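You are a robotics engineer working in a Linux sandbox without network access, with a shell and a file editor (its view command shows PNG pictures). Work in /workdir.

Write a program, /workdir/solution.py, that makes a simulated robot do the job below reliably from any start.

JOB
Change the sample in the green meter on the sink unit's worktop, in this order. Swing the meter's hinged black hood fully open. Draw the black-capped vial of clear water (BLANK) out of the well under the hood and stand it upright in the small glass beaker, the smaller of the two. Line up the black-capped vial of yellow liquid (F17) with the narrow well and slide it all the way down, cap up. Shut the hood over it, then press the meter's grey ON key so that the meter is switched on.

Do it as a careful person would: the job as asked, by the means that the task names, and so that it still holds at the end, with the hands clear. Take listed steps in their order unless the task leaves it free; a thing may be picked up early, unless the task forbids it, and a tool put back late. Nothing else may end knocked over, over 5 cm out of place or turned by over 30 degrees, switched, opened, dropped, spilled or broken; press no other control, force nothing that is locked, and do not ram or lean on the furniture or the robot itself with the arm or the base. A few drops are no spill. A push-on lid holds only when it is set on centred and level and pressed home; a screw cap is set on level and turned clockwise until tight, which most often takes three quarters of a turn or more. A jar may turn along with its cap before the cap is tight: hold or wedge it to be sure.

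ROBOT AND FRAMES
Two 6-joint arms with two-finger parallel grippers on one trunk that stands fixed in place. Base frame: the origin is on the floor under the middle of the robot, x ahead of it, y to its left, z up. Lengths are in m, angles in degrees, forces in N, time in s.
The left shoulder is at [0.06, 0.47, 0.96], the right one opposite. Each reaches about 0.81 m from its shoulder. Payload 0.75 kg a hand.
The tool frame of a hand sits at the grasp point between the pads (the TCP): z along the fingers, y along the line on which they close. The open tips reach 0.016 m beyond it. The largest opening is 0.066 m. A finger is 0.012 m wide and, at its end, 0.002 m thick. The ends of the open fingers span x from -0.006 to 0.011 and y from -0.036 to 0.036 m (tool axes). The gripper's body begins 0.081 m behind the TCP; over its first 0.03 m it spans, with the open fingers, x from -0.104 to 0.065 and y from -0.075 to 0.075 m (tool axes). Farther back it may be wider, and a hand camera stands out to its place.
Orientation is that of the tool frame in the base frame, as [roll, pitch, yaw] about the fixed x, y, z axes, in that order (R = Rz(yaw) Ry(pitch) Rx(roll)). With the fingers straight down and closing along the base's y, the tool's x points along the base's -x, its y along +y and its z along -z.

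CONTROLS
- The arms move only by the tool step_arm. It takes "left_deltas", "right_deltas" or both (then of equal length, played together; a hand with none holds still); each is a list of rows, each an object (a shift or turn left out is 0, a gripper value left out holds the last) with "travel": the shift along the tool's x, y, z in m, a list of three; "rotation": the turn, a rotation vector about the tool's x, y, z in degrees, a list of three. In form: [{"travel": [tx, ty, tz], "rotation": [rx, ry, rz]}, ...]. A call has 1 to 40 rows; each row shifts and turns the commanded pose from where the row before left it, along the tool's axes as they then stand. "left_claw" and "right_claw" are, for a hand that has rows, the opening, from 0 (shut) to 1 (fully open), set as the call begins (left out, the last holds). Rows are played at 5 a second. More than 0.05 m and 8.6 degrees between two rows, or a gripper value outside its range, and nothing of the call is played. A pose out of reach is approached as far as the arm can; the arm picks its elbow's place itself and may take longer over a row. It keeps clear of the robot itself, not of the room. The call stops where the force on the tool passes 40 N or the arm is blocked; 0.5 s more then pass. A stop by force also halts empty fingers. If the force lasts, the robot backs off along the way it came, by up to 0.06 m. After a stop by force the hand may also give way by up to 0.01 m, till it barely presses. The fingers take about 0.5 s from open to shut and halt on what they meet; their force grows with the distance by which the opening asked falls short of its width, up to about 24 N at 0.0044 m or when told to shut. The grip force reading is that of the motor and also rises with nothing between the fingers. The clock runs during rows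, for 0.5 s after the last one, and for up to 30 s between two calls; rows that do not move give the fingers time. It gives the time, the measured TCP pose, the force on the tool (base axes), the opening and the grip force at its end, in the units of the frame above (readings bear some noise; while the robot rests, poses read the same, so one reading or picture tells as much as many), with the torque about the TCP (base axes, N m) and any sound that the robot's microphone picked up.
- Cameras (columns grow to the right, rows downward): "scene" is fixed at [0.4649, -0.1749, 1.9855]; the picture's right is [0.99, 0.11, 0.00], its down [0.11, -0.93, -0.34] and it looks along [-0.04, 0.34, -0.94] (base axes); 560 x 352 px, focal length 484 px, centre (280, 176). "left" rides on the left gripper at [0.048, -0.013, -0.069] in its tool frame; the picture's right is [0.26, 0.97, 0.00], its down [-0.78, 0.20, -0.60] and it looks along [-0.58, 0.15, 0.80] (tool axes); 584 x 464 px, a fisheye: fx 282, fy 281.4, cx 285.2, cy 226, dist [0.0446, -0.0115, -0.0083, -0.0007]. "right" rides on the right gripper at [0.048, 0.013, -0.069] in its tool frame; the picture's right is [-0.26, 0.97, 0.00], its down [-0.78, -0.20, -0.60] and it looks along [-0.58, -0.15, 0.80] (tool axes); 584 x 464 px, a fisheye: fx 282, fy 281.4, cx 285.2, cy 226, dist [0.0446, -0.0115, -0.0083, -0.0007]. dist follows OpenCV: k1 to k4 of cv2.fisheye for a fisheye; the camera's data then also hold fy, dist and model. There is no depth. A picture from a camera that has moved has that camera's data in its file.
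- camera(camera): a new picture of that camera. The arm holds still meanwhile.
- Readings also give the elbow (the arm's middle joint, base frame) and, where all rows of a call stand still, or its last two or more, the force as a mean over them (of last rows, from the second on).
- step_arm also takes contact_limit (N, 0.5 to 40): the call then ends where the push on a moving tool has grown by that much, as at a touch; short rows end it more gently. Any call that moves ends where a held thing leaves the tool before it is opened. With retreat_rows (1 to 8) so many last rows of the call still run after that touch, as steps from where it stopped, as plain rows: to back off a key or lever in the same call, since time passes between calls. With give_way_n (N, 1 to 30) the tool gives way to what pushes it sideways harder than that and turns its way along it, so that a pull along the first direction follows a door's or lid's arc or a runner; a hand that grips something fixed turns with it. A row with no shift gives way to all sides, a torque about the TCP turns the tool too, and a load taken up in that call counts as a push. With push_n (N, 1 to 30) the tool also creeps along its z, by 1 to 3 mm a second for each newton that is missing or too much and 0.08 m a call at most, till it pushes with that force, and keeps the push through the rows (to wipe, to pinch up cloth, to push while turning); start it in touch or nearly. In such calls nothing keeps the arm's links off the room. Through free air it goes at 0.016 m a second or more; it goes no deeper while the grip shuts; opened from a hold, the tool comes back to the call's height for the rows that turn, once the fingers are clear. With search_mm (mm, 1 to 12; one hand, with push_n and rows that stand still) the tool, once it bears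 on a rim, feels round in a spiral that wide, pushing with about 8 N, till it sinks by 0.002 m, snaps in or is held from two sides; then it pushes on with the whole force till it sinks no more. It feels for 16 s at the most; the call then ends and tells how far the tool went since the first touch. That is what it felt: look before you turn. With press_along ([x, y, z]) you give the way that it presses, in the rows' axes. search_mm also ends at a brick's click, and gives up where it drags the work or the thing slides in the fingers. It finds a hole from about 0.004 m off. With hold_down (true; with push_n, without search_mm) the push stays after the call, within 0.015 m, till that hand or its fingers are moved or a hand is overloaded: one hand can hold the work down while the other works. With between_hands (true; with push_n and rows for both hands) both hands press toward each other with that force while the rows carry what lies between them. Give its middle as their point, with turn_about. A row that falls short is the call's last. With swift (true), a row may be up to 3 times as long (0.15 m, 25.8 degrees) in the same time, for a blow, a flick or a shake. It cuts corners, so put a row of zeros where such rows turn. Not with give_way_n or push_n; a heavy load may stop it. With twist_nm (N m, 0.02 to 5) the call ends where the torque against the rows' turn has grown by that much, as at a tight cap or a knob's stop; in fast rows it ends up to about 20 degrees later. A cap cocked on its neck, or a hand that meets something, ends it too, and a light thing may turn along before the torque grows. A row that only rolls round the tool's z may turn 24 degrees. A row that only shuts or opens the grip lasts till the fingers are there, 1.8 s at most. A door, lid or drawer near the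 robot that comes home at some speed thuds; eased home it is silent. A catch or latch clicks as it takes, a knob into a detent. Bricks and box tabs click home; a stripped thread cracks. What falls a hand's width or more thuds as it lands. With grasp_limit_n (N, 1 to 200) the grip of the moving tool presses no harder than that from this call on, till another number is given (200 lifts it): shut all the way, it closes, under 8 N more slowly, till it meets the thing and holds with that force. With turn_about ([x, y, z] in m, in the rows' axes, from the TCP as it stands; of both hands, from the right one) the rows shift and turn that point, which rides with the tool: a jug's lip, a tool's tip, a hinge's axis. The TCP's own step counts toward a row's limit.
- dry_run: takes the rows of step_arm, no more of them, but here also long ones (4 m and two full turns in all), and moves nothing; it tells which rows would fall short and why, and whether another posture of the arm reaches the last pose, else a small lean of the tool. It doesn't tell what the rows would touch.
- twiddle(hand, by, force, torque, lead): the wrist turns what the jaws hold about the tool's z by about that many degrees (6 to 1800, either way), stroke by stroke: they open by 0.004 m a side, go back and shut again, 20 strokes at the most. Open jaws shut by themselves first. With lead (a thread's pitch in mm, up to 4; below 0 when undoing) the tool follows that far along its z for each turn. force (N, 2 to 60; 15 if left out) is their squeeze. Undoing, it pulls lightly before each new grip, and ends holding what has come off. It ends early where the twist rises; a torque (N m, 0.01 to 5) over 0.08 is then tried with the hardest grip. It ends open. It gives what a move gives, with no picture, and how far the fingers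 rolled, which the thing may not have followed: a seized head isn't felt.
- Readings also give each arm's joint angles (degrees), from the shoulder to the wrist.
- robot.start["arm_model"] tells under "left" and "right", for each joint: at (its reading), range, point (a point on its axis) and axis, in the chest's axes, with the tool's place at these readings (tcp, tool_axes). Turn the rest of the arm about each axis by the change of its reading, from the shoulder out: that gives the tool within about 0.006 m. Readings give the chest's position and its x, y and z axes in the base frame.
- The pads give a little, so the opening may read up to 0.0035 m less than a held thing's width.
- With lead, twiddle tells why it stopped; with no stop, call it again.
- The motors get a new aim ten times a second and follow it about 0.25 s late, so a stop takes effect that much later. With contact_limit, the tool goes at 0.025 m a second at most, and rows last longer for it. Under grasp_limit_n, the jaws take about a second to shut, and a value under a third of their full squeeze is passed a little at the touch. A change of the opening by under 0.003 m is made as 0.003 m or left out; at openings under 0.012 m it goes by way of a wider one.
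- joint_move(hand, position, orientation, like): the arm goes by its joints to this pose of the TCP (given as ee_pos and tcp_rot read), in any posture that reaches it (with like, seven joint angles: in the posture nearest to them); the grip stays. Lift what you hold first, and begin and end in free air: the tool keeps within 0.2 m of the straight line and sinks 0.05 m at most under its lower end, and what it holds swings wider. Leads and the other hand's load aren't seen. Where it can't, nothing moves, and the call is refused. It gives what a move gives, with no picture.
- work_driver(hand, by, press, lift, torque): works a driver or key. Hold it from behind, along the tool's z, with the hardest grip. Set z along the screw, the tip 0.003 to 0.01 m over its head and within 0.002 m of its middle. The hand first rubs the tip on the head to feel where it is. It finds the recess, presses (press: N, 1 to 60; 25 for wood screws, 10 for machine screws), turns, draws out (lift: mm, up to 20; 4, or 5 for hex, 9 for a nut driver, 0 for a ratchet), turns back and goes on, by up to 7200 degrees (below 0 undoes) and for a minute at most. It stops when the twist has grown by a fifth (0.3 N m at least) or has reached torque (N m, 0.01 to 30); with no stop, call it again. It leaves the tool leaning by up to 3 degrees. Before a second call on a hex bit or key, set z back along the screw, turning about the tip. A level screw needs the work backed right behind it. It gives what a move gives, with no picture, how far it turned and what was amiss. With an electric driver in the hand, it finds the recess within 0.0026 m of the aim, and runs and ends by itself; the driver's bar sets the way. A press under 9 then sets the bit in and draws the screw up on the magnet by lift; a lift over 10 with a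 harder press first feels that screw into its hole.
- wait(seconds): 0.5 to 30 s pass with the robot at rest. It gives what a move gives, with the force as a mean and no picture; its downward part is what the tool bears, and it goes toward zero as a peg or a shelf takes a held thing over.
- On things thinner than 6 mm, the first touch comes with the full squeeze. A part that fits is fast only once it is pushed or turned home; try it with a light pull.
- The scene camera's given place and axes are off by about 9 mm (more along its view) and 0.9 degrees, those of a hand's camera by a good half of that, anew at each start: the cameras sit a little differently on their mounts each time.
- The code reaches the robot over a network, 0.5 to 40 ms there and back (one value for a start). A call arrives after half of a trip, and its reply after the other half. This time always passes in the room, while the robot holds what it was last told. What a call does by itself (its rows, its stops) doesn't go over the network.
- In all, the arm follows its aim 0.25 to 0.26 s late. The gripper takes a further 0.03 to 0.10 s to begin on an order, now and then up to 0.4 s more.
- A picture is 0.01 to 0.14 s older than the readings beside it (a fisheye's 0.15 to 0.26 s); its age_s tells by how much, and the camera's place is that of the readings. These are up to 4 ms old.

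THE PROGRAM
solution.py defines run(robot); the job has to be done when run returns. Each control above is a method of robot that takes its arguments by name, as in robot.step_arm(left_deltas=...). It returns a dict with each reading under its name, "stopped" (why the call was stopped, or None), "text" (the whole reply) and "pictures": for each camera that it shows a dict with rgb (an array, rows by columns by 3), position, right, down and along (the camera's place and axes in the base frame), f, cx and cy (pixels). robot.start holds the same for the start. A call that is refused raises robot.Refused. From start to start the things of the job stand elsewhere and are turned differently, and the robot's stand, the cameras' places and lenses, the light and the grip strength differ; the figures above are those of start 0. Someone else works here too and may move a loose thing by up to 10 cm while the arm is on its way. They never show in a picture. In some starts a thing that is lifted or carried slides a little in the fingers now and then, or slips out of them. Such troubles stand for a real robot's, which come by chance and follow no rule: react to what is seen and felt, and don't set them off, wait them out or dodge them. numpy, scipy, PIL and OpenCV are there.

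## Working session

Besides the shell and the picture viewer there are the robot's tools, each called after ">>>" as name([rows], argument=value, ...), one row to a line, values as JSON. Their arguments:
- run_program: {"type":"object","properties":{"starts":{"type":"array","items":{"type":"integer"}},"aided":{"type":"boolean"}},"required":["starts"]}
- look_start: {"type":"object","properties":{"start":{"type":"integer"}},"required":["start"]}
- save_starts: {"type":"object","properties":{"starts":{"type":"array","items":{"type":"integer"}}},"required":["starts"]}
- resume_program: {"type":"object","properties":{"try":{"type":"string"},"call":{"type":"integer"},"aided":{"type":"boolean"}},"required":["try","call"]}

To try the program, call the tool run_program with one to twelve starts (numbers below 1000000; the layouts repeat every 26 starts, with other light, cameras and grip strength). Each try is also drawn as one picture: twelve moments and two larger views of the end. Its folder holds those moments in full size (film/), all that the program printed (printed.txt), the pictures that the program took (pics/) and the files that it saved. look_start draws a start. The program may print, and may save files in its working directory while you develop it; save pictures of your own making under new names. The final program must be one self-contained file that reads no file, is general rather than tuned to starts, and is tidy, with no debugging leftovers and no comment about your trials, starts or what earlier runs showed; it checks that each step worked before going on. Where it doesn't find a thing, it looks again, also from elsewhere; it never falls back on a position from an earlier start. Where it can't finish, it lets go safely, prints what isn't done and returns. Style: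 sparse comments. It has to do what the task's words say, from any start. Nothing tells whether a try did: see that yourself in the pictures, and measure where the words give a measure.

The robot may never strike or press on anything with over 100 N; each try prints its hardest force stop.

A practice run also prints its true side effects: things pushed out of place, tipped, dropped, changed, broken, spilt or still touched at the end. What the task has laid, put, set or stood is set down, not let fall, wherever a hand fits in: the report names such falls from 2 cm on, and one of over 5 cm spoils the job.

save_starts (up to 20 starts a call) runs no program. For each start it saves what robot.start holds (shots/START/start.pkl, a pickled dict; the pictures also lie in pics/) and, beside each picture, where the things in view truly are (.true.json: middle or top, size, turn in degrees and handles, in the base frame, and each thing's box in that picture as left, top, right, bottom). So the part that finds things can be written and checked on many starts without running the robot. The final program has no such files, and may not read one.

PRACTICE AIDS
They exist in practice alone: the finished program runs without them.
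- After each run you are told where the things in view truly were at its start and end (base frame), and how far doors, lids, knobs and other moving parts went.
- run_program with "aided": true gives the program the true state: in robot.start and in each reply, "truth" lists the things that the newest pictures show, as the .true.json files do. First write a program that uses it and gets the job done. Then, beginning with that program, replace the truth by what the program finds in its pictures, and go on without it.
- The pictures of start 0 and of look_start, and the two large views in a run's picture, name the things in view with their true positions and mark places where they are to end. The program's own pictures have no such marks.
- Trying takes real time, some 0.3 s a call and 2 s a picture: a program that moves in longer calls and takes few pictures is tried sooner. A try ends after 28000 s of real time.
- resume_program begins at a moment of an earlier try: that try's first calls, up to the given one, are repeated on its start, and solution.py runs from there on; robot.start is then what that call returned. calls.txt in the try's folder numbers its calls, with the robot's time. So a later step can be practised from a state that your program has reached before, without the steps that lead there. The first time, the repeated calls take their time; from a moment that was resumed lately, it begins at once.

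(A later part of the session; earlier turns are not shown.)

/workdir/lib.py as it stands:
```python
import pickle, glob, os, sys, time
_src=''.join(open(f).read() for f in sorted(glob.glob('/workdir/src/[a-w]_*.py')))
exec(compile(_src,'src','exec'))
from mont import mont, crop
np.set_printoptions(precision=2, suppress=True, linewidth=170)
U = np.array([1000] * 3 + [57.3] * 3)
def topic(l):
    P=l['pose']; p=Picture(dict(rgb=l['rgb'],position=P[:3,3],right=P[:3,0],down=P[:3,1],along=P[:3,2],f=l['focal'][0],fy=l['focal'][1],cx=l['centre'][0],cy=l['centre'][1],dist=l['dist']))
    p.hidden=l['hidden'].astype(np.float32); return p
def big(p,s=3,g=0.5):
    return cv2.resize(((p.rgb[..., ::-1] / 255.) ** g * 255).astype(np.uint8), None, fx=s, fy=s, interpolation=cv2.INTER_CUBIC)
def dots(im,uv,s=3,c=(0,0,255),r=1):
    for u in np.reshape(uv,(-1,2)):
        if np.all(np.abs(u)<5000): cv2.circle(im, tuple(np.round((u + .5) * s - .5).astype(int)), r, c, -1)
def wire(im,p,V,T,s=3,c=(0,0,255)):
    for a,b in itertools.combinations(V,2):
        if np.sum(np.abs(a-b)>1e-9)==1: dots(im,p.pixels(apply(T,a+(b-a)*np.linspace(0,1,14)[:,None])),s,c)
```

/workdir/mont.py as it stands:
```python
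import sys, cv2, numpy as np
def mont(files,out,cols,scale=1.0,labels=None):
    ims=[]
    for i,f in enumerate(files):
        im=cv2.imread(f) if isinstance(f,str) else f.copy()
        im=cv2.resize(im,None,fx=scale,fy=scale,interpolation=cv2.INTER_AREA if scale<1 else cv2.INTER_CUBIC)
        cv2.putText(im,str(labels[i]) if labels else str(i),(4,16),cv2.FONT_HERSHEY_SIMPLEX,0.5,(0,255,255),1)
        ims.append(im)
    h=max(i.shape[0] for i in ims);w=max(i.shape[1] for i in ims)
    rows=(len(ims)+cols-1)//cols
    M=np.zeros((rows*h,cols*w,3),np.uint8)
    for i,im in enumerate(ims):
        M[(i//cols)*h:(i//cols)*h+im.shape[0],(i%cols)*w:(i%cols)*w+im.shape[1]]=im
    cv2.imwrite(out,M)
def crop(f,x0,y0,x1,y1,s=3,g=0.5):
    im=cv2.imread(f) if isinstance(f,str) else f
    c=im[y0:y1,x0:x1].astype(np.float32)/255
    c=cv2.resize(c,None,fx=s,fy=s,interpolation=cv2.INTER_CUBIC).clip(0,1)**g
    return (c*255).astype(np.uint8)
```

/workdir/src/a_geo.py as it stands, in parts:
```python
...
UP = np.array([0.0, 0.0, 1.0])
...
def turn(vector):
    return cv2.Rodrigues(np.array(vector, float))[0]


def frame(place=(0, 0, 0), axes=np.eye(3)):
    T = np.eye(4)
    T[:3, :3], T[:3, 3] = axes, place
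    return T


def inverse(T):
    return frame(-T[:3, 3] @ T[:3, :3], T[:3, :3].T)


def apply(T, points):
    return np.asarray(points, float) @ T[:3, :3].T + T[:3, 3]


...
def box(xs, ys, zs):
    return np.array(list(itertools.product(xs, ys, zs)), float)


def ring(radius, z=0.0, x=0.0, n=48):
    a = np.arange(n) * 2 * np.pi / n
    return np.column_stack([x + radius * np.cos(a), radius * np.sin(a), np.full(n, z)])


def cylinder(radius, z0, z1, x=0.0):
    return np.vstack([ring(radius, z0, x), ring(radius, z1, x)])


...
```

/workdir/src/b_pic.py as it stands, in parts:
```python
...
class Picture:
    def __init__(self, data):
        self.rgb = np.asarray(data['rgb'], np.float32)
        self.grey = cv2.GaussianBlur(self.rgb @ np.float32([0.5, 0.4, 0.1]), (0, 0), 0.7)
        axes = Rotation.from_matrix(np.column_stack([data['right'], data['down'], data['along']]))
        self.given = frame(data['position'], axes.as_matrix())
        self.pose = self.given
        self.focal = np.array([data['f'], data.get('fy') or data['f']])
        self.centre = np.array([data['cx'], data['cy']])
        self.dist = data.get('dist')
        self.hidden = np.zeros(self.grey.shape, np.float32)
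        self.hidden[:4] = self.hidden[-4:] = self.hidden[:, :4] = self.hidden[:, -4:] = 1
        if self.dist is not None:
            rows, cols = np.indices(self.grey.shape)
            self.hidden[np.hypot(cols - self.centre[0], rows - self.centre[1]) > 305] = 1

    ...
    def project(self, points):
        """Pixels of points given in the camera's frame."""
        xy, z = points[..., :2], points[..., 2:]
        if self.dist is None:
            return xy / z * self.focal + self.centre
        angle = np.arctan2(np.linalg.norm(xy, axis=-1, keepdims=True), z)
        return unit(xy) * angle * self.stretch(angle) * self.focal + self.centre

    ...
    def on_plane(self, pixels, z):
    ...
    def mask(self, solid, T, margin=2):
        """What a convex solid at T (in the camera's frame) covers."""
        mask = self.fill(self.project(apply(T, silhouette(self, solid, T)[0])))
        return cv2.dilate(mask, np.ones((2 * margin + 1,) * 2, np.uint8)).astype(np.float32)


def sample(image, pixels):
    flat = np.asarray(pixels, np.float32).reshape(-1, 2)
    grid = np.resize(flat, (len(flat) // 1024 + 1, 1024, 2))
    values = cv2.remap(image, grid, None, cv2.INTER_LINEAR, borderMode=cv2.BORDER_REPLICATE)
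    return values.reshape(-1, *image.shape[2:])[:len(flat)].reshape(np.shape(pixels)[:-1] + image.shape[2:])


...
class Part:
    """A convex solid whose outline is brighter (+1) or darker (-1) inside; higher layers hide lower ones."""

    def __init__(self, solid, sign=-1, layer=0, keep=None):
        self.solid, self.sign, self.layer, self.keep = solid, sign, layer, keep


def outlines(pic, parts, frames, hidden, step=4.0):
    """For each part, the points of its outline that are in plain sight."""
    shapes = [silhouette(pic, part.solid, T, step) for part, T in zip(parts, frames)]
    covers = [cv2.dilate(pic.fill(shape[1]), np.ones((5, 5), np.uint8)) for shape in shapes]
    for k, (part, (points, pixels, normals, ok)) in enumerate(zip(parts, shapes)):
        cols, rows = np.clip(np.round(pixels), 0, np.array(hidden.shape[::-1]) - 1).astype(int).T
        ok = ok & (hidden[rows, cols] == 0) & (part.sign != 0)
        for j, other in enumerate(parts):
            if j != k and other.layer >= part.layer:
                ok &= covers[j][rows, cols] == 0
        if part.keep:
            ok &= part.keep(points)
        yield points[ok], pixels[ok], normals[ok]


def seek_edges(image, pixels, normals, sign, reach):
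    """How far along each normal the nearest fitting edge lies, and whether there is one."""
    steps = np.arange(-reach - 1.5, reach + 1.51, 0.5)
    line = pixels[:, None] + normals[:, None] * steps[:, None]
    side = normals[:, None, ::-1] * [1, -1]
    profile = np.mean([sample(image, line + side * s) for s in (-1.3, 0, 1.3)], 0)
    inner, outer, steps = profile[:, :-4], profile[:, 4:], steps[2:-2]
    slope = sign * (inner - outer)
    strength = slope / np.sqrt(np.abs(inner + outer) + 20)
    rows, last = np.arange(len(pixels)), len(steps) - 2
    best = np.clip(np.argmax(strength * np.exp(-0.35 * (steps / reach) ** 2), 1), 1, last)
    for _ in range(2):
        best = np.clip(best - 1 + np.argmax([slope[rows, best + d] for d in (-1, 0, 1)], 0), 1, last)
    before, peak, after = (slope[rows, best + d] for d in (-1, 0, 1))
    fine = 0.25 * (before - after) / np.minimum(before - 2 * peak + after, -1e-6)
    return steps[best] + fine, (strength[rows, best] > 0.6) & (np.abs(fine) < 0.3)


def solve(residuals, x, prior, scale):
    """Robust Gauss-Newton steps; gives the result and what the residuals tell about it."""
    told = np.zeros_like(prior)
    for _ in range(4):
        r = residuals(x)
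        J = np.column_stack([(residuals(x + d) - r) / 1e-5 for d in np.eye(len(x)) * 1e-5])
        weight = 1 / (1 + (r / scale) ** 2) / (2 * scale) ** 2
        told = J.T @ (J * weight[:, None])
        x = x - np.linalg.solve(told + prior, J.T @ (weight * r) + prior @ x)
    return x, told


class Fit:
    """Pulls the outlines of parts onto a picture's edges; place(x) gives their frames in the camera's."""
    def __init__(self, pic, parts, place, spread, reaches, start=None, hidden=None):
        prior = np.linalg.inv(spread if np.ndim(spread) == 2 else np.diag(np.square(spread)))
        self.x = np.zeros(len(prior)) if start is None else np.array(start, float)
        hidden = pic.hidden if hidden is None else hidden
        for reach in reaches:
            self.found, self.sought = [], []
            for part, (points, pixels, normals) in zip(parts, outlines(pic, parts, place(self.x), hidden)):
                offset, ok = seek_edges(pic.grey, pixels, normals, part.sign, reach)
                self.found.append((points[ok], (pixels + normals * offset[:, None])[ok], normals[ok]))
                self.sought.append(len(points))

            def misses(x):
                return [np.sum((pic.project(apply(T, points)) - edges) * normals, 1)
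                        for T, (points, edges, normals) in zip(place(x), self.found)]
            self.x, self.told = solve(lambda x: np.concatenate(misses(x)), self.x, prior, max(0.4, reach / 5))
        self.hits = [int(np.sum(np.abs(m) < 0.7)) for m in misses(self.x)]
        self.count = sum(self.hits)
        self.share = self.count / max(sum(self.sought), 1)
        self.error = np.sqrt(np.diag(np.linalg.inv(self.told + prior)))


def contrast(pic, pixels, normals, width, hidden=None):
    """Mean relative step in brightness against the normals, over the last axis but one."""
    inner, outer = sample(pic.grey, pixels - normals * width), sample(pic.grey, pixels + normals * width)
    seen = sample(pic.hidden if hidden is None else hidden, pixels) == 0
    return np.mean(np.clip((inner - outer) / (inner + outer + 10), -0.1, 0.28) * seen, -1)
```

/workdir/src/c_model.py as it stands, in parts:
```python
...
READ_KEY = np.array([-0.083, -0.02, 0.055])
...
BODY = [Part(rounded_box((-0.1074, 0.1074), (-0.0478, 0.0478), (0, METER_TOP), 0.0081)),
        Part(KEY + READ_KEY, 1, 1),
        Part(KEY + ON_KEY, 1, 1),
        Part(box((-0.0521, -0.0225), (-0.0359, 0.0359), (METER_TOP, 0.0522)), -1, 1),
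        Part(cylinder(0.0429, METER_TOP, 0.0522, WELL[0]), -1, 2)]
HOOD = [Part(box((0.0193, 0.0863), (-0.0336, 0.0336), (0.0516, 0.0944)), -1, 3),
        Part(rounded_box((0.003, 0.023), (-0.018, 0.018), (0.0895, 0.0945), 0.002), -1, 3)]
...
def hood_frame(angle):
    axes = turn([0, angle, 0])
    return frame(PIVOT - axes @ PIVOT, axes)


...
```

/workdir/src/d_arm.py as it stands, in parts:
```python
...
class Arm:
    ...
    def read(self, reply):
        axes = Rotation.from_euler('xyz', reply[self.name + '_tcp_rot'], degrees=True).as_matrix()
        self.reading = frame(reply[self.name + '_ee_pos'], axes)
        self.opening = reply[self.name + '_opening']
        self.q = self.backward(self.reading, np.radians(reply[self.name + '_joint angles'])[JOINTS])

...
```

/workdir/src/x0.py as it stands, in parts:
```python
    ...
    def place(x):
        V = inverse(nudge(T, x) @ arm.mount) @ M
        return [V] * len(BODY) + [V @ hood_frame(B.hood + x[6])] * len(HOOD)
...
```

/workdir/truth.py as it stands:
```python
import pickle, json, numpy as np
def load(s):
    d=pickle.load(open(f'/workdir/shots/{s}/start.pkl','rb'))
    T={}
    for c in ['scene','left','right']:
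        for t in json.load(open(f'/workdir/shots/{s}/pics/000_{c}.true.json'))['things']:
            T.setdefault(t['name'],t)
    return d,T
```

View /workdir/v/a.png

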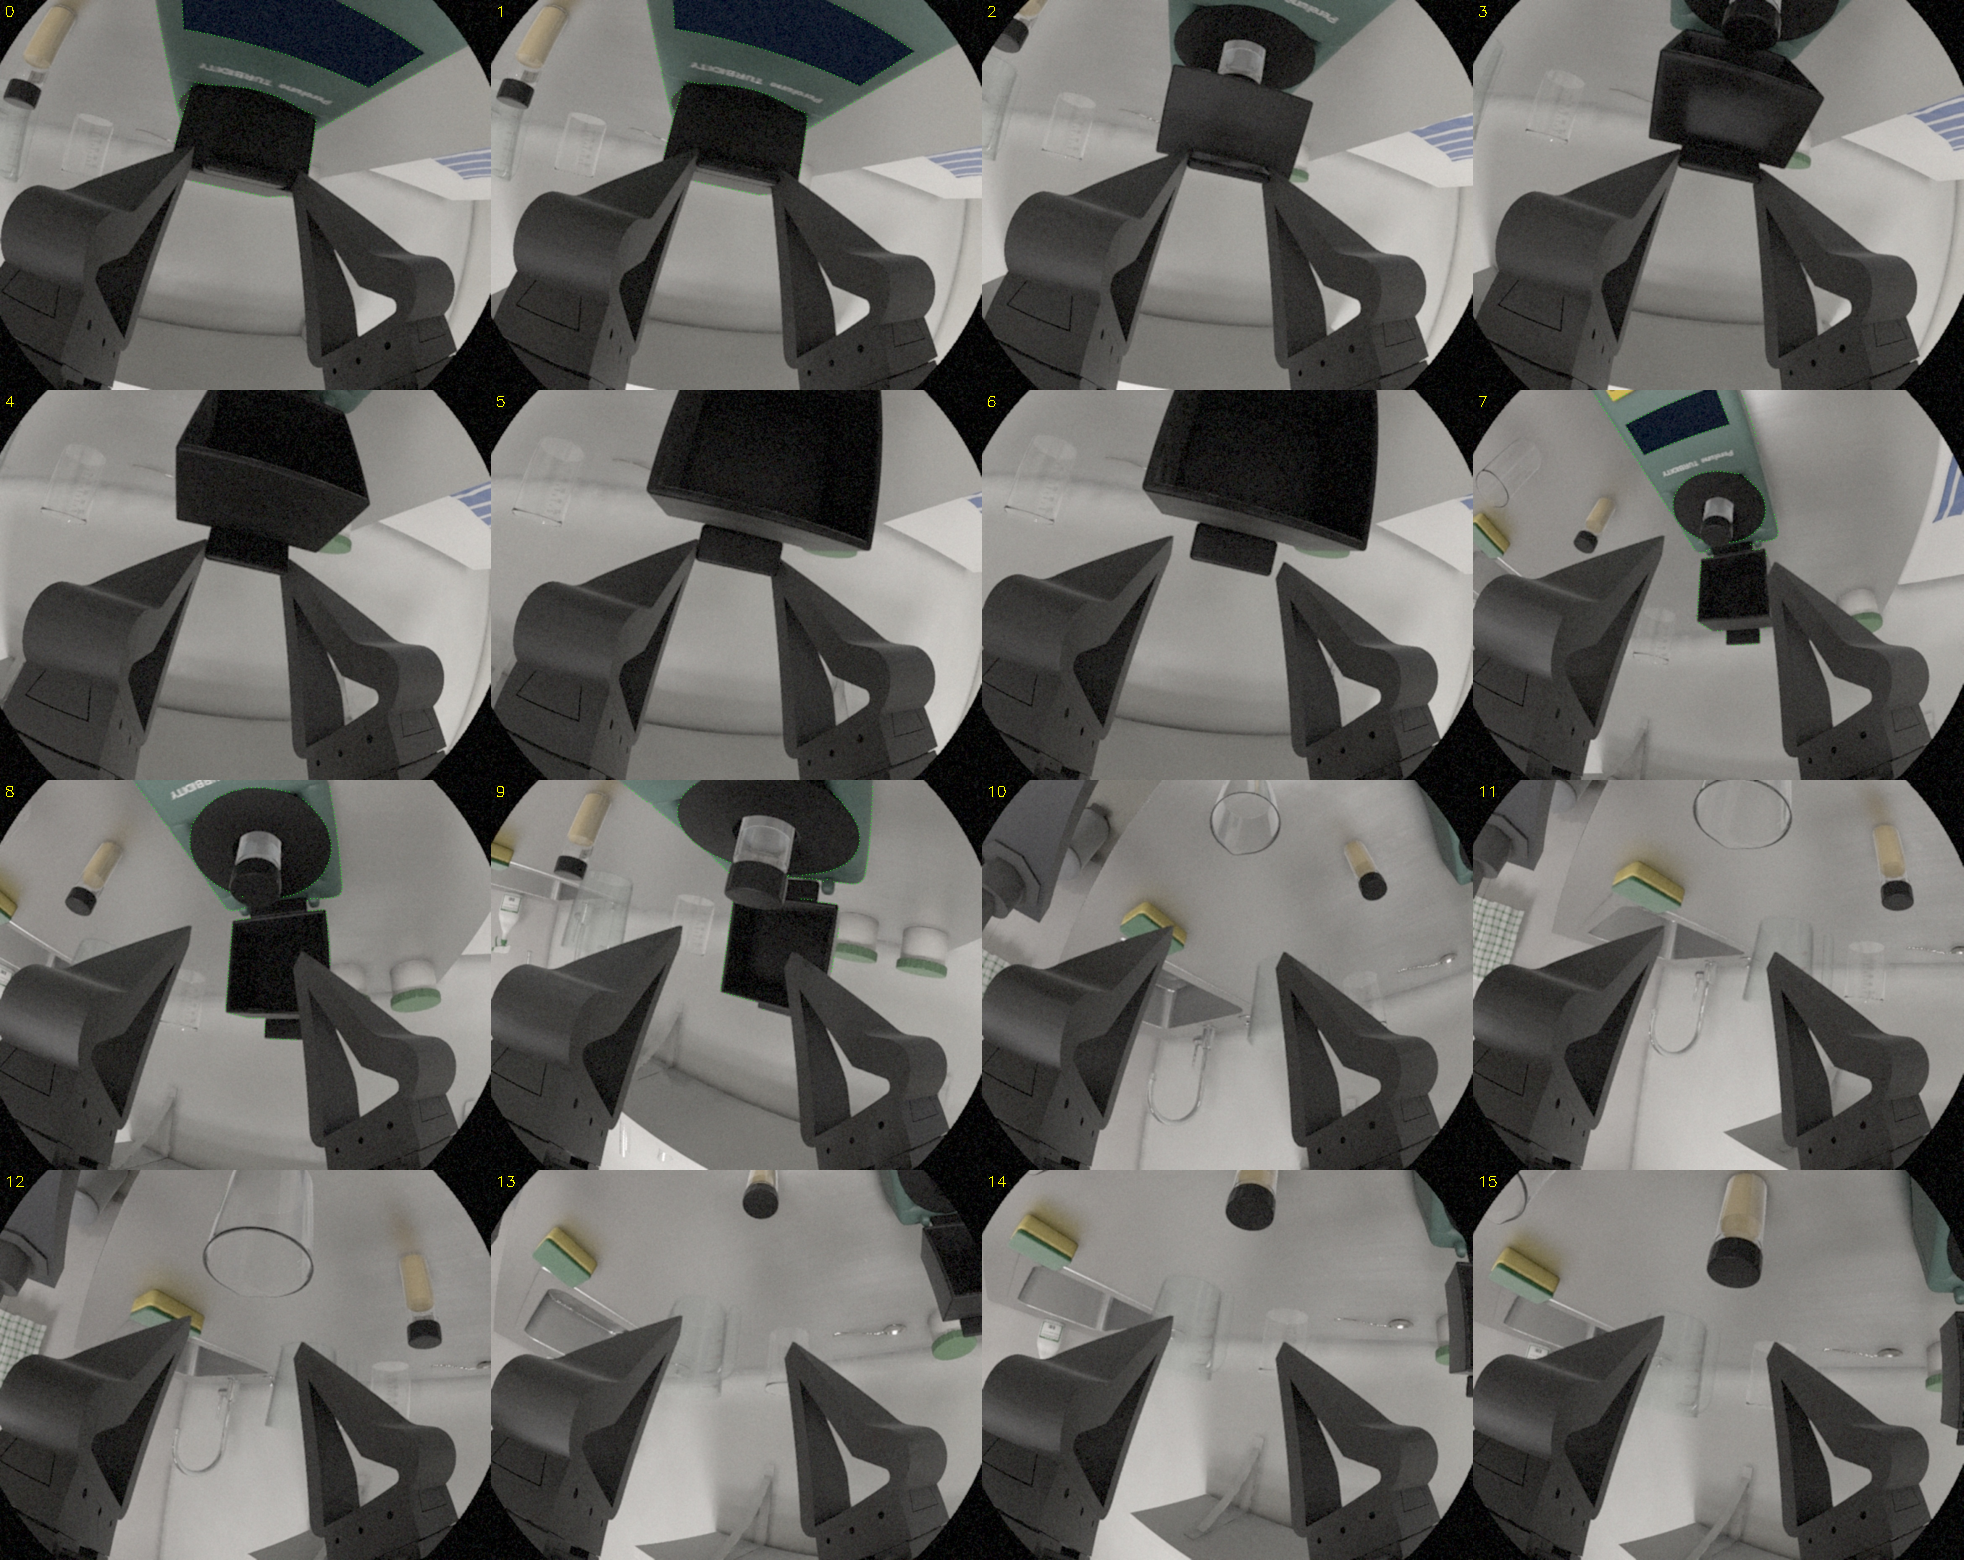

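```bash
cd /workdir && rm v/a.png && python - <<'EOF'
from lib import *
import json
ims=[];lab=[]
for s in range(40):
    for c in ('left','right'):
        for t in json.load(open(f'shots/{s}/pics/000_{c}.true.json'))['things']:
            if t['name']=='small beaker' and 'box' in t:
                b=t['box'];x,y=(b[0]+b[2])//2,(b[1]+b[3])//2
                im=cv2.copyMakeBorder(cv2.imread(f'shots/{s}/pics/000_{c}.png'),80,80,80,80,0)
                ims.append(crop(im,x+20,y+20,x+140,y+140,2,0.8));lab.append(f'{s}{c[0]}')
for s in range(40):
    for t in json.load(open(f'shots/{s}/pics/000_scene.true.json'))['things']:
        if t['name']=='small beaker' and 'box' in t:
            b=t['box'];x,y=(b[0]+b[2])//2,(b[1]+b[3])//2
            im=cv2.copyMakeBorder(cv2.imread(f'shots/{s}/pics/000_scene.png'),80,80,80,80,0)
            ims.append(crop(im,x+50,y+50,x+110,y+110,4,0.8));lab.append(f'{s}s')
mont(ims,'v/a.png',11,0.65,lab)
EOF
```

```text
(no output)
```

View /workdir/v/a.png

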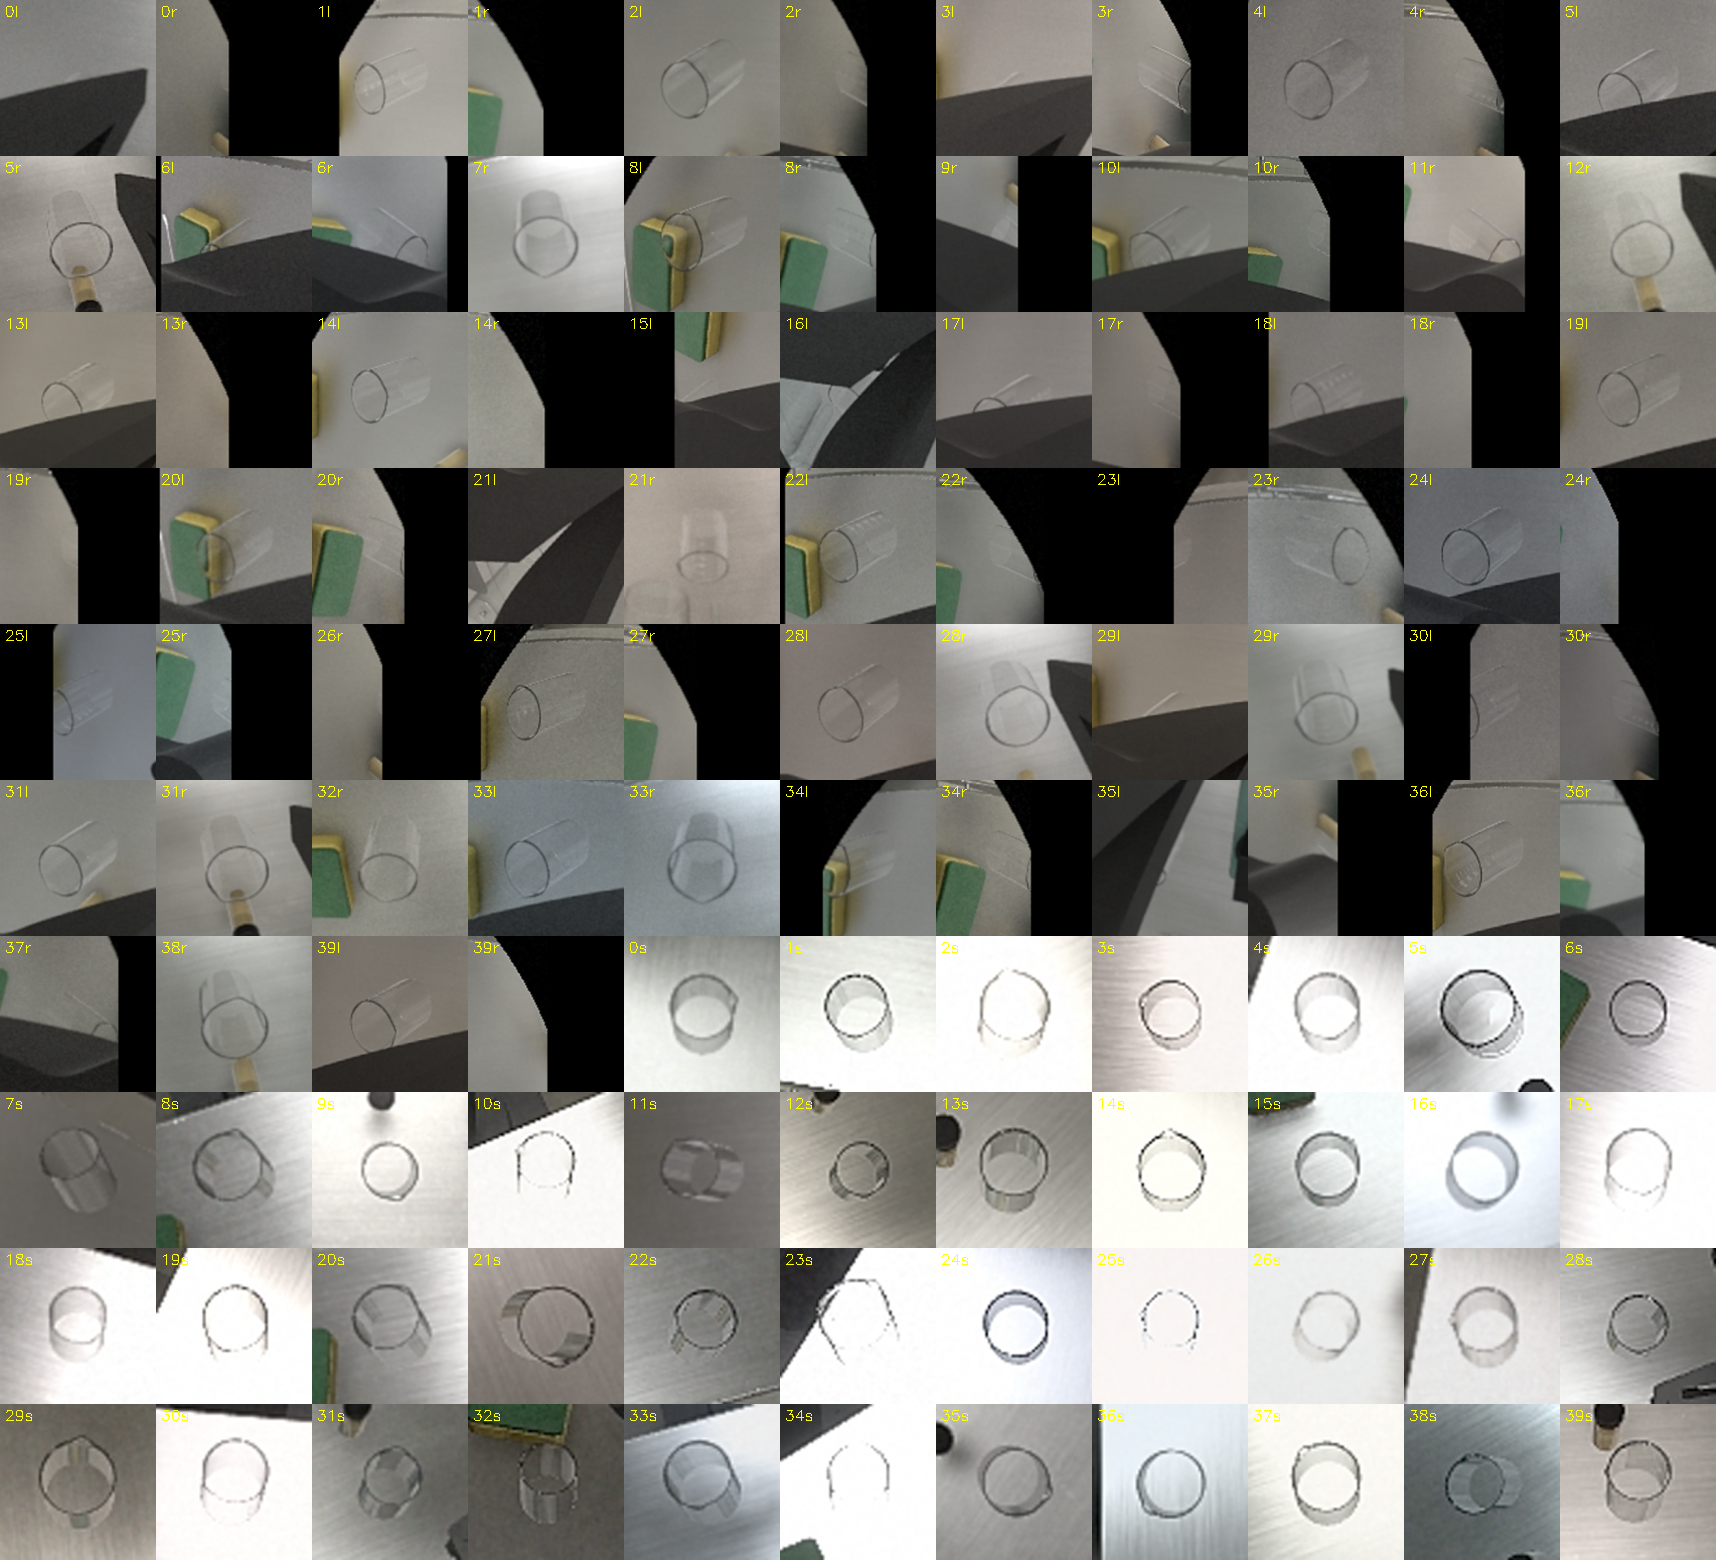

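```bash
cd /workdir/src && python - <<'EOF'
s=open('b_pic.py').read()
s=s.replace('''    """A convex solid whose outline is brighter (+1) or darker (-1) inside; higher layers hide lower ones."""

    def __init__(self, solid, sign=-1, layer=0, keep=None):
        self.solid, self.sign, self.layer, self.keep = solid, sign, layer, keep
''','''    """A convex solid that is brighter (+1) or darker (-1) than what lies round it, or has a dark rim (0).

    Higher layers hide lower ones; `keep` picks the points of its outline that can be trusted.
    """

    def __init__(self, solid, sign=-1, layer=0, keep=None, channel='grey'):
        self.solid, self.sign, self.layer, self.keep, self.channel = solid, sign, layer, keep, channel
''')
s=s.replace("ok = ok & (hidden[rows, cols] == 0) & (part.sign != 0)","ok = ok & (hidden[rows, cols] == 0)")
a=s.index("def seek_edges"); b=s.index("def solve")
s=s[:a]+'''def seek_edges(image, pixels, normals, sign, reach):
    """How far along each normal the nearest fitting edge lies, and whether there is one."""
    span = 2 if sign else 6
    steps = np.arange(-2 * reach - span - 1, 2 * reach + span + 2) / 2
    line = pixels[:, None] + normals[:, None] * steps[:, None]
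    side = normals[:, None, ::-1] * [1, -1]
    profile = np.mean([sample(image, line + side * s) for s in (-1.3, 0, 1.3)], 0)
    inner, middle, outer = profile[:, :-2 * span], profile[:, span:-span], profile[:, 2 * span:]
    steps = steps[span:-span]
    slope = sign * (inner - outer) if sign else (inner + outer) / 2 - middle
    strength = (slope if sign else 1.5 * (np.minimum(inner, outer) - middle)) / np.sqrt(np.abs(inner + outer) + 20)
    rows, last = np.arange(len(pixels)), len(steps) - 2
    best = np.clip(np.argmax(strength * np.exp(-0.35 * (steps / reach) ** 2), 1), 1, last)
    for _ in range(2):
        best = np.clip(best - 1 + np.argmax([slope[rows, best + d] for d in (-1, 0, 1)], 0), 1, last)
    before, peak, after = (slope[rows, best + d] for d in (-1, 0, 1))
    fine = 0.25 * (before - after) / np.minimum(before - 2 * peak + after, -1e-6)
    return steps[best] + fine, (strength[rows, best] > 0.6) & (np.abs(fine) < 0.3)


'''+s[b:]
s=s.replace("seek_edges(pic.grey, pixels","seek_edges(getattr(pic, part.channel), pixels")
s=s.replace("""        axes = Rotation.from_matrix(np.column_stack([data['right']""","""        plain = self.rgb[self.grey > np.median(self.grey)]
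        balanced = self.rgb * (plain[:, 1].mean() / np.mean(plain, 0))
        red, green, blue = cv2.split(cv2.GaussianBlur(balanced, (0, 0), 1.0))
        self.yellow = np.minimum(red, green) - blue
        self.colour = (np.max([red, green, blue], 0) - np.min([red, green, blue], 0)) / (green + 20)
        axes = Rotation.from_matrix(np.column_stack([data['right']""")
open('b_pic.py','w').write(s)
EOF
cat > c_model2.py <<'EOF'
# A vial's frame lies at the middle of its foot, the beaker's at the middle of its rim.
CAP_RADIUS, CAP_LOW, CAP_HIGH = 0.013, 0.060, 0.073
CAP = Part(cylinder(CAP_RADIUS, CAP_LOW, CAP_HIGH), -1, 1)
RIM_RADIUS, RIM_HEIGHT, BEAKER_FLOOR = 0.025, 0.0705, 0.006
RIM = Part(ring(RIM_RADIUS), 0)


# ---------------------------------------------------------------- finding things

class PlanView:
    """A picture laid out on level planes, in cells of a millimetre."""
    CELL, BORDER = 0.001, 32

    def __init__(self, pic, zone):
        self.pic = pic
        pad = self.CELL * self.BORDER
        self.grid = np.stack(np.meshgrid(*[np.arange(low - pad, high + pad, self.CELL) for low, high in zone],
                                         indexing='ij'), -1)

    def layer(self, z, image):
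        """The image on the plane at z; not a number where it cannot be seen."""
        pixels = self.pic.pixels(np.dstack([self.grid, np.full(self.grid.shape[:2], z)]))
        return np.where(sample(self.pic.hidden, pixels) == 0, sample(image, pixels), np.nan)

    def round_about(self, layer, radius, count=32):
        """For each direction, the layer as it is `radius` away from every cell."""
        size = tuple(np.array(layer.shape[::-1]) - 2 * self.BORDER)
        for x, y, _ in ring(radius / self.CELL, n=count) + self.BORDER:
            yield cv2.warpAffine(layer, np.float32([[1, 0, -y], [0, 1, -x]]), size)

    def peaks(self, score, least, z):
        best = (score == cv2.dilate(score, np.ones((21, 21), np.uint8))) & (score > least)
        cells = sorted(np.argwhere(best), key=lambda cell: -score[tuple(cell)])[:5]
        return [(np.r_[self.grid[tuple(cell + self.BORDER)], z], score[tuple(cell)]) for cell in cells]


def zone_about(place, radius):
    return [(place[0] - radius, place[0] + radius), (place[1] - radius, place[1] + radius)]


def spot_rims(pic, zone, floor):
    """Likely middles of the small beaker's rim, best first."""
    view = PlanView(pic, zone)
    layer = view.layer(floor + RIM_HEIGHT, pic.grey)
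    rings = [view.round_about(layer, RIM_RADIUS + d) for d in (-0.0035, 0, 0.0035)]
    score = np.mean([np.nan_to_num(np.clip((np.minimum(inner, outer) - line) / (0.06 * (outer + 30)), -0.3, 1))
                     for inner, line, outer in zip(*rings)], 0)
    return view.peaks(score, 0.25, floor + RIM_HEIGHT)


def spot_caps(pic, zone, floor):
    """Likely feet of black-capped vials that stand upright, best first."""
    view = PlanView(pic, zone)
    layers = [view.layer(floor + z, pic.grey) for z in (CAP_LOW, CAP_HIGH)]
    rings = [view.round_about(layer, CAP_RADIUS + d, 16) for d in (-0.004, 0.004) for layer in layers]
    steps = [(np.fmax(c, d) - np.fmax(a, b)) / (np.fmax(c, d) + 10) for a, b, c, d in zip(*rings)]
    return view.peaks(np.mean(np.nan_to_num(np.clip(np.array(steps) / 0.55, -0.3, 1)), 0), 0.55, floor)


def fit_upright(pic, part, place, spread=(0.01, 0.01, 0.002)):
    view = inverse(pic.pose)
    fit = Fit(pic, [part], lambda x: [view @ frame(place + x)], spread, (6, 4, 2, 2))
    return place + fit.x, fit


def yellowness(pic, vial):
    """How yellow a vial's lower half looks, or None where the picture cannot tell."""
    pixels = pic.pixels(apply(vial, box((-0.004, 0.004), (-0.004, 0.004), np.arange(0.01, 0.036, 0.005))))
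    seen = sample(np.maximum(pic.hidden, pic.mask(CAP.solid, inverse(pic.pose) @ vial)), pixels) == 0
    if seen.sum() >= 4:
        return float(np.median((sample(pic.yellow, pixels) / (sample(pic.grey, pixels) + 20))[seen]))


def meter_frames(view, hood):
    return [view] * len(BODY) + [view @ hood_frame(hood)] * len(HOOD)


def meter_outline(pic, view, hood):
    """Outline points in the camera's frame, with normals that point to the darker side."""
    parts, frames = BODY + HOOD, meter_frames(view, hood)
    shapes = list(outlines(pic, parts, frames, np.zeros_like(pic.hidden), 5))
    return (np.vstack([apply(T, shape[0]) for T, shape in zip(frames, shapes)]),
            np.vstack([part.sign * shape[2] for part, shape in zip(parts, shapes)]))


def spot_meter(pic, floor, hood):
    """The meter's likely pose, tried out round every yellow patch that may be its READ key."""
    patches = ((pic.yellow > 0.3 * pic.grey + 8) & (pic.hidden == 0)).astype(np.uint8)
    count, labels, stats, middles = cv2.connectedComponentsWithStats(patches)
    best, most = None, 0.12
    for k in range(1, count):
        key = pic.on_plane(middles[k], floor + READ_KEY[2])
        if stats[k, cv2.CC_STAT_AREA] < 12 or np.linalg.norm(key[:2]) > 1.0:
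            continue
        spread = pic.on_plane(np.argwhere(labels == k)[:, ::-1], key[2]).std(0)
        if not 0.005 < np.linalg.norm(spread) < 0.014:
            continue
        for yaw in np.radians(np.arange(0, 360, 4)):
            meter = frame(key - turn(yaw * UP) @ READ_KEY, turn(yaw * UP))
            points, normals = meter_outline(pic, inverse(pic.pose) @ meter, hood)
            score = contrast(pic, pic.project(points), normals, 3)
            if score > most:
                best, most = meter, score
    return best


EOF
cd .. && cat > t10.py <<'EOF'
from lib import *
from truth import load
for s in range(40):
    d,T=load(s); p=Picture(d['pictures']['scene']); t0=time.time()
    M=spot_meter(p,0.91,0); t1=time.time()
    m=np.array(T['meter power key']['centre'][:2])+[0.0825,-0.02]
    if M is None: print(s,'no meter'); continue
    off=M[:2,3]-m
    Z=[(0.2,0.75),(-0.5,0.5)]
    R=spot_rims(p,Z,0.91); t2=time.time(); C=spot_caps(p,Z,0.91); t3=time.time()
    b=np.array(T['small beaker']['centre'][:2]); v=m+[0.033,-0.15]
    f=lambda L,q:' '.join('(%d,%d:%.2f)'%(*((x[:2]-q-off)*1000),sc) for x,sc in L[:3])
    print(s,'M',off*1000,np.degrees(np.arctan2(M[1,0],M[0,0])).round(),'| rim',f(R,b),'| cap',f(C,v),'| t %.1f %.1f %.1f'%(t1-t0,t2-t1,t3-t2))
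EOF
python t10.py
```

```text
0 M [-4.3  -7.58] 0.0 | rim (0,-1:0.55) | cap (-1,-1:1.00) (-1,0:1.00) (0,-2:1.00) | t 0.3 0.6 0.4
1 M [-23.44   4.66] 0.0 | rim (0,0:0.96) (-94,-442:0.32) (-103,144:0.26) | cap (-3,0:1.00) (-3,1:1.00) (-2,0:1.00) | t 0.2 0.4 0.4
2 M [24.75 -7.19] 0.0 | rim (0,-1:0.63) | cap (-1,-2:1.00) (-1,-1:1.00) (0,-2:1.00) | t 0.3 0.5 0.5
3 M [-11.43  -1.67] 0.0 | rim (0,1:0.83) (214,-398:0.33) | cap (-5,-1:1.00) (-5,0:1.00) (-4,-2:1.00) | t 0.4 0.5 0.4
4 M [10.56 -0.16] 0.0 | rim (-1,-2:0.65) | cap (-2,-1:1.00) (-2,0:1.00) (-2,0:1.00) | t 0.3 0.5 0.4
5 M [3.69 8.36] 0.0 | rim (0,1:0.98) | cap (0,0:1.00) (0,1:1.00) (0,2:1.00) | t 0.3 0.5 0.5
6 M [  5.66 -19.07] 0.0 | rim (-2,3:0.89) | cap (-5,0:1.00) (-5,0:1.00) (-5,1:1.00) | t 0.3 0.5 0.5
7 M [ 6.87 21.77] 0.0 | rim (-2,1:0.46) | cap (-3,0:1.00) (-2,0:1.00) (-2,1:1.00) | t 0.3 0.5 0.4
8 M [-19.94  12.34] 0.0 | rim (0,-7:0.66) | cap (0,-4:1.00) (0,-3:1.00) (0,-2:1.00) | t 0.3 0.5 0.4
9 M [ -6.66 -12.55] 0.0 | rim (0,-2:0.92) (-106,115:0.26) | cap (0,-2:1.00) (0,-1:1.00) (0,0:1.00) | t 0.3 0.4 0.4
10 M [ 6.2 -6.4] 0.0 | rim (-1,1:0.68) | cap (-3,0:1.00) (-2,0:1.00) (-68,123:0.82) | t 0.3 0.5 0.5
11 M [5.92 4.73] 0.0 | rim (0,0:0.37) | cap (-1,1:1.00) (0,0:1.00) (0,1:1.00) | t 0.3 0.4 0.4
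12 M [-9.32 -1.62] 0.0 | rim (3,0:0.54) (-182,-78:0.26) | cap (0,1:1.00) (0,0:1.00) (0,0:1.00) | t 0.6 0.3 0.3
13 M [ 7.01 -6.8 ] 0.0 | rim (-1,1:0.95) | cap (-2,0:1.00) (-2,0:1.00) (-2,1:1.00) | t 0.2 0.4 0.4
14 M [-1.56 -4.43] 0.0 | rim (0,-4:0.75) | cap (-1,-3:1.00) (-1,-2:1.00) (-1,-1:1.00) | t 0.3 0.4 0.5
15 M [11.23 -9.45] 0.0 | rim (4,-5:0.82) | cap (1,-3:0.98) (-67,167:0.78) (-67,124:0.77) | t 0.3 0.4 0.4
16 M [8.68 7.64] 0.0 | rim (0,-2:0.71) | cap (-1,-2:0.97) (-68,165:0.81) (-68,124:0.80) | t 0.3 0.4 0.4
17 M [-4.05 17.24] 0.0 | rim (-2,-2:0.66) (236,-470:0.29) | cap (-1,-4:1.00) (-1,-3:1.00) (0,-4:1.00) | t 0.3 0.4 0.4
18 M [ 1.63 13.34] 0.0 | rim (-1,2:0.62) | cap (-1,0:0.99) (-67,169:0.83) (-68,123:0.78) | t 0.3 0.5 0.4
19 M [-6.59 -6.03] 0.0 | rim (0,1:0.79) | cap (-2,0:1.00) (-1,0:1.00) (-68,122:0.78) | t 0.3 0.4 0.3
20 M [  5.54 -24.19] 0.0 | rim (1,7:0.83) | cap (-5,5:1.00) (-5,6:1.00) (-4,4:1.00) | t 0.3 0.4 0.3
21 M [-11.98  19.3 ] 0.0 | rim (-1,0:0.81) (-289,317:0.26) | cap (-2,-2:1.00) (-2,-1:1.00) (-2,0:1.00) | t 0.2 0.4 0.4
22 M [-3.58  9.21] 0.0 | rim (1,2:0.96) (-63,279:0.41) (-90,247:0.31) | cap (-3,3:1.00) (-2,2:1.00) (-2,3:1.00) | t 0.3 0.3 0.4
23 M [-7.7  -6.34] 0.0 | rim (0,0:0.36) | cap (0,0:1.00) (0,0:1.00) (-67,162:0.84) | t 0.3 0.4 0.4
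24 M [13.   20.58] 0.0 | rim (0,0:0.96) | cap (-3,0:1.00) (-2,0:1.00) (-2,0:1.00) | t 0.3 0.4 0.3
25 M [29.99 -3.5 ] 0.0 | rim (-1,4:0.71) | cap (-3,0:0.99) (-68,160:0.82) (-68,123:0.80) | t 0.3 0.5 0.6
26 M [ 5.14 13.32] 0.0 | rim (-2,-2:0.57) (197,-560:0.33) | cap (-1,-3:1.00) (-1,-2:1.00) (0,-4:1.00) | t 0.4 0.7 0.5
27 M [ -4.29 -35.25] 0.0 | rim (1,2:0.79) | cap (-3,2:1.00) (-3,3:1.00) (-3,4:1.00) | t 0.3 0.5 0.4
28 M [ 17.61 -14.34] 0.0 | rim (0,-1:0.62) | cap (0,-1:1.00) (0,0:1.00) (0,-2:1.00) | t 0.3 0.5 0.4
29 M [-3.21 -0.59] 0.0 | rim (0,-3:0.30) (-182,242:0.27) | cap (-1,-6:1.00) (-1,-5:1.00) (-1,-4:1.00) | t 0.6 0.5 0.6
30 M [-20.03  18.4 ] 0.0 | rim (0,0:0.77) (279,-481:0.36) | cap (1,-2:0.99) (-67,164:0.81) (-67,124:0.78) | t 0.4 0.4 0.4
31 M [ 5.32 -1.54] 0.0 | rim (-1,2:0.51) (-142,-87:0.30) | cap (-2,2:1.00) (-1,0:1.00) (-1,1:1.00) | t 0.3 0.3 0.3
32 M [ 5.51 -7.  ] 0.0 | rim (-5,0:0.44) | cap (-4,-2:1.00) (-3,-3:1.00) (-3,-2:1.00) | t 0.2 0.2 0.2
33 M [-3.3  17.27] 0.0 | rim (0,0:0.90) | cap (-4,-1:1.00) (-4,0:1.00) (-4,0:1.00) | t 0.2 0.2 0.3
34 M [-2.56  2.46] 0.0 | rim (-3,-2:0.50) | cap (1,-3:1.00) (-67,164:0.79) (-67,123:0.78) | t 0.3 0.3 0.4
35 M [-18.93  -0.15] 0.0 | rim (-2,1:0.91) | cap (-3,0:1.00) (-3,1:1.00) (-2,0:1.00) | t 0.3 0.3 0.3
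36 M [ -5.55 -14.67] -4.0 | rim (-4,6:0.98) (-65,405:0.26) (-114,312:0.25) | cap (-7,1:1.00) (-7,2:1.00) (-6,0:1.00) | t 0.3 0.4 0.5
37 M [-0.21 -3.87] 0.0 | rim (0,0:0.67) | cap (-4,-2:1.00) (-4,-1:1.00) (-4,0:1.00) | t 0.3 0.4 0.4
38 M [-12.21 -13.86] 0.0 | rim (2,0:0.61) (51,174:0.25) | cap (-2,0:1.00) (-2,1:1.00) (-2,2:1.00) | t 0.3 0.4 0.3
39 M [  4.02 -24.46] 0.0 | rim (-3,0:0.79) (-55,148:0.32) (-144,-441:0.26) | cap (-4,-1:1.00) (-4,0:1.00) (-3,-2:1.00) | t 0.3 0.3 0.3
```

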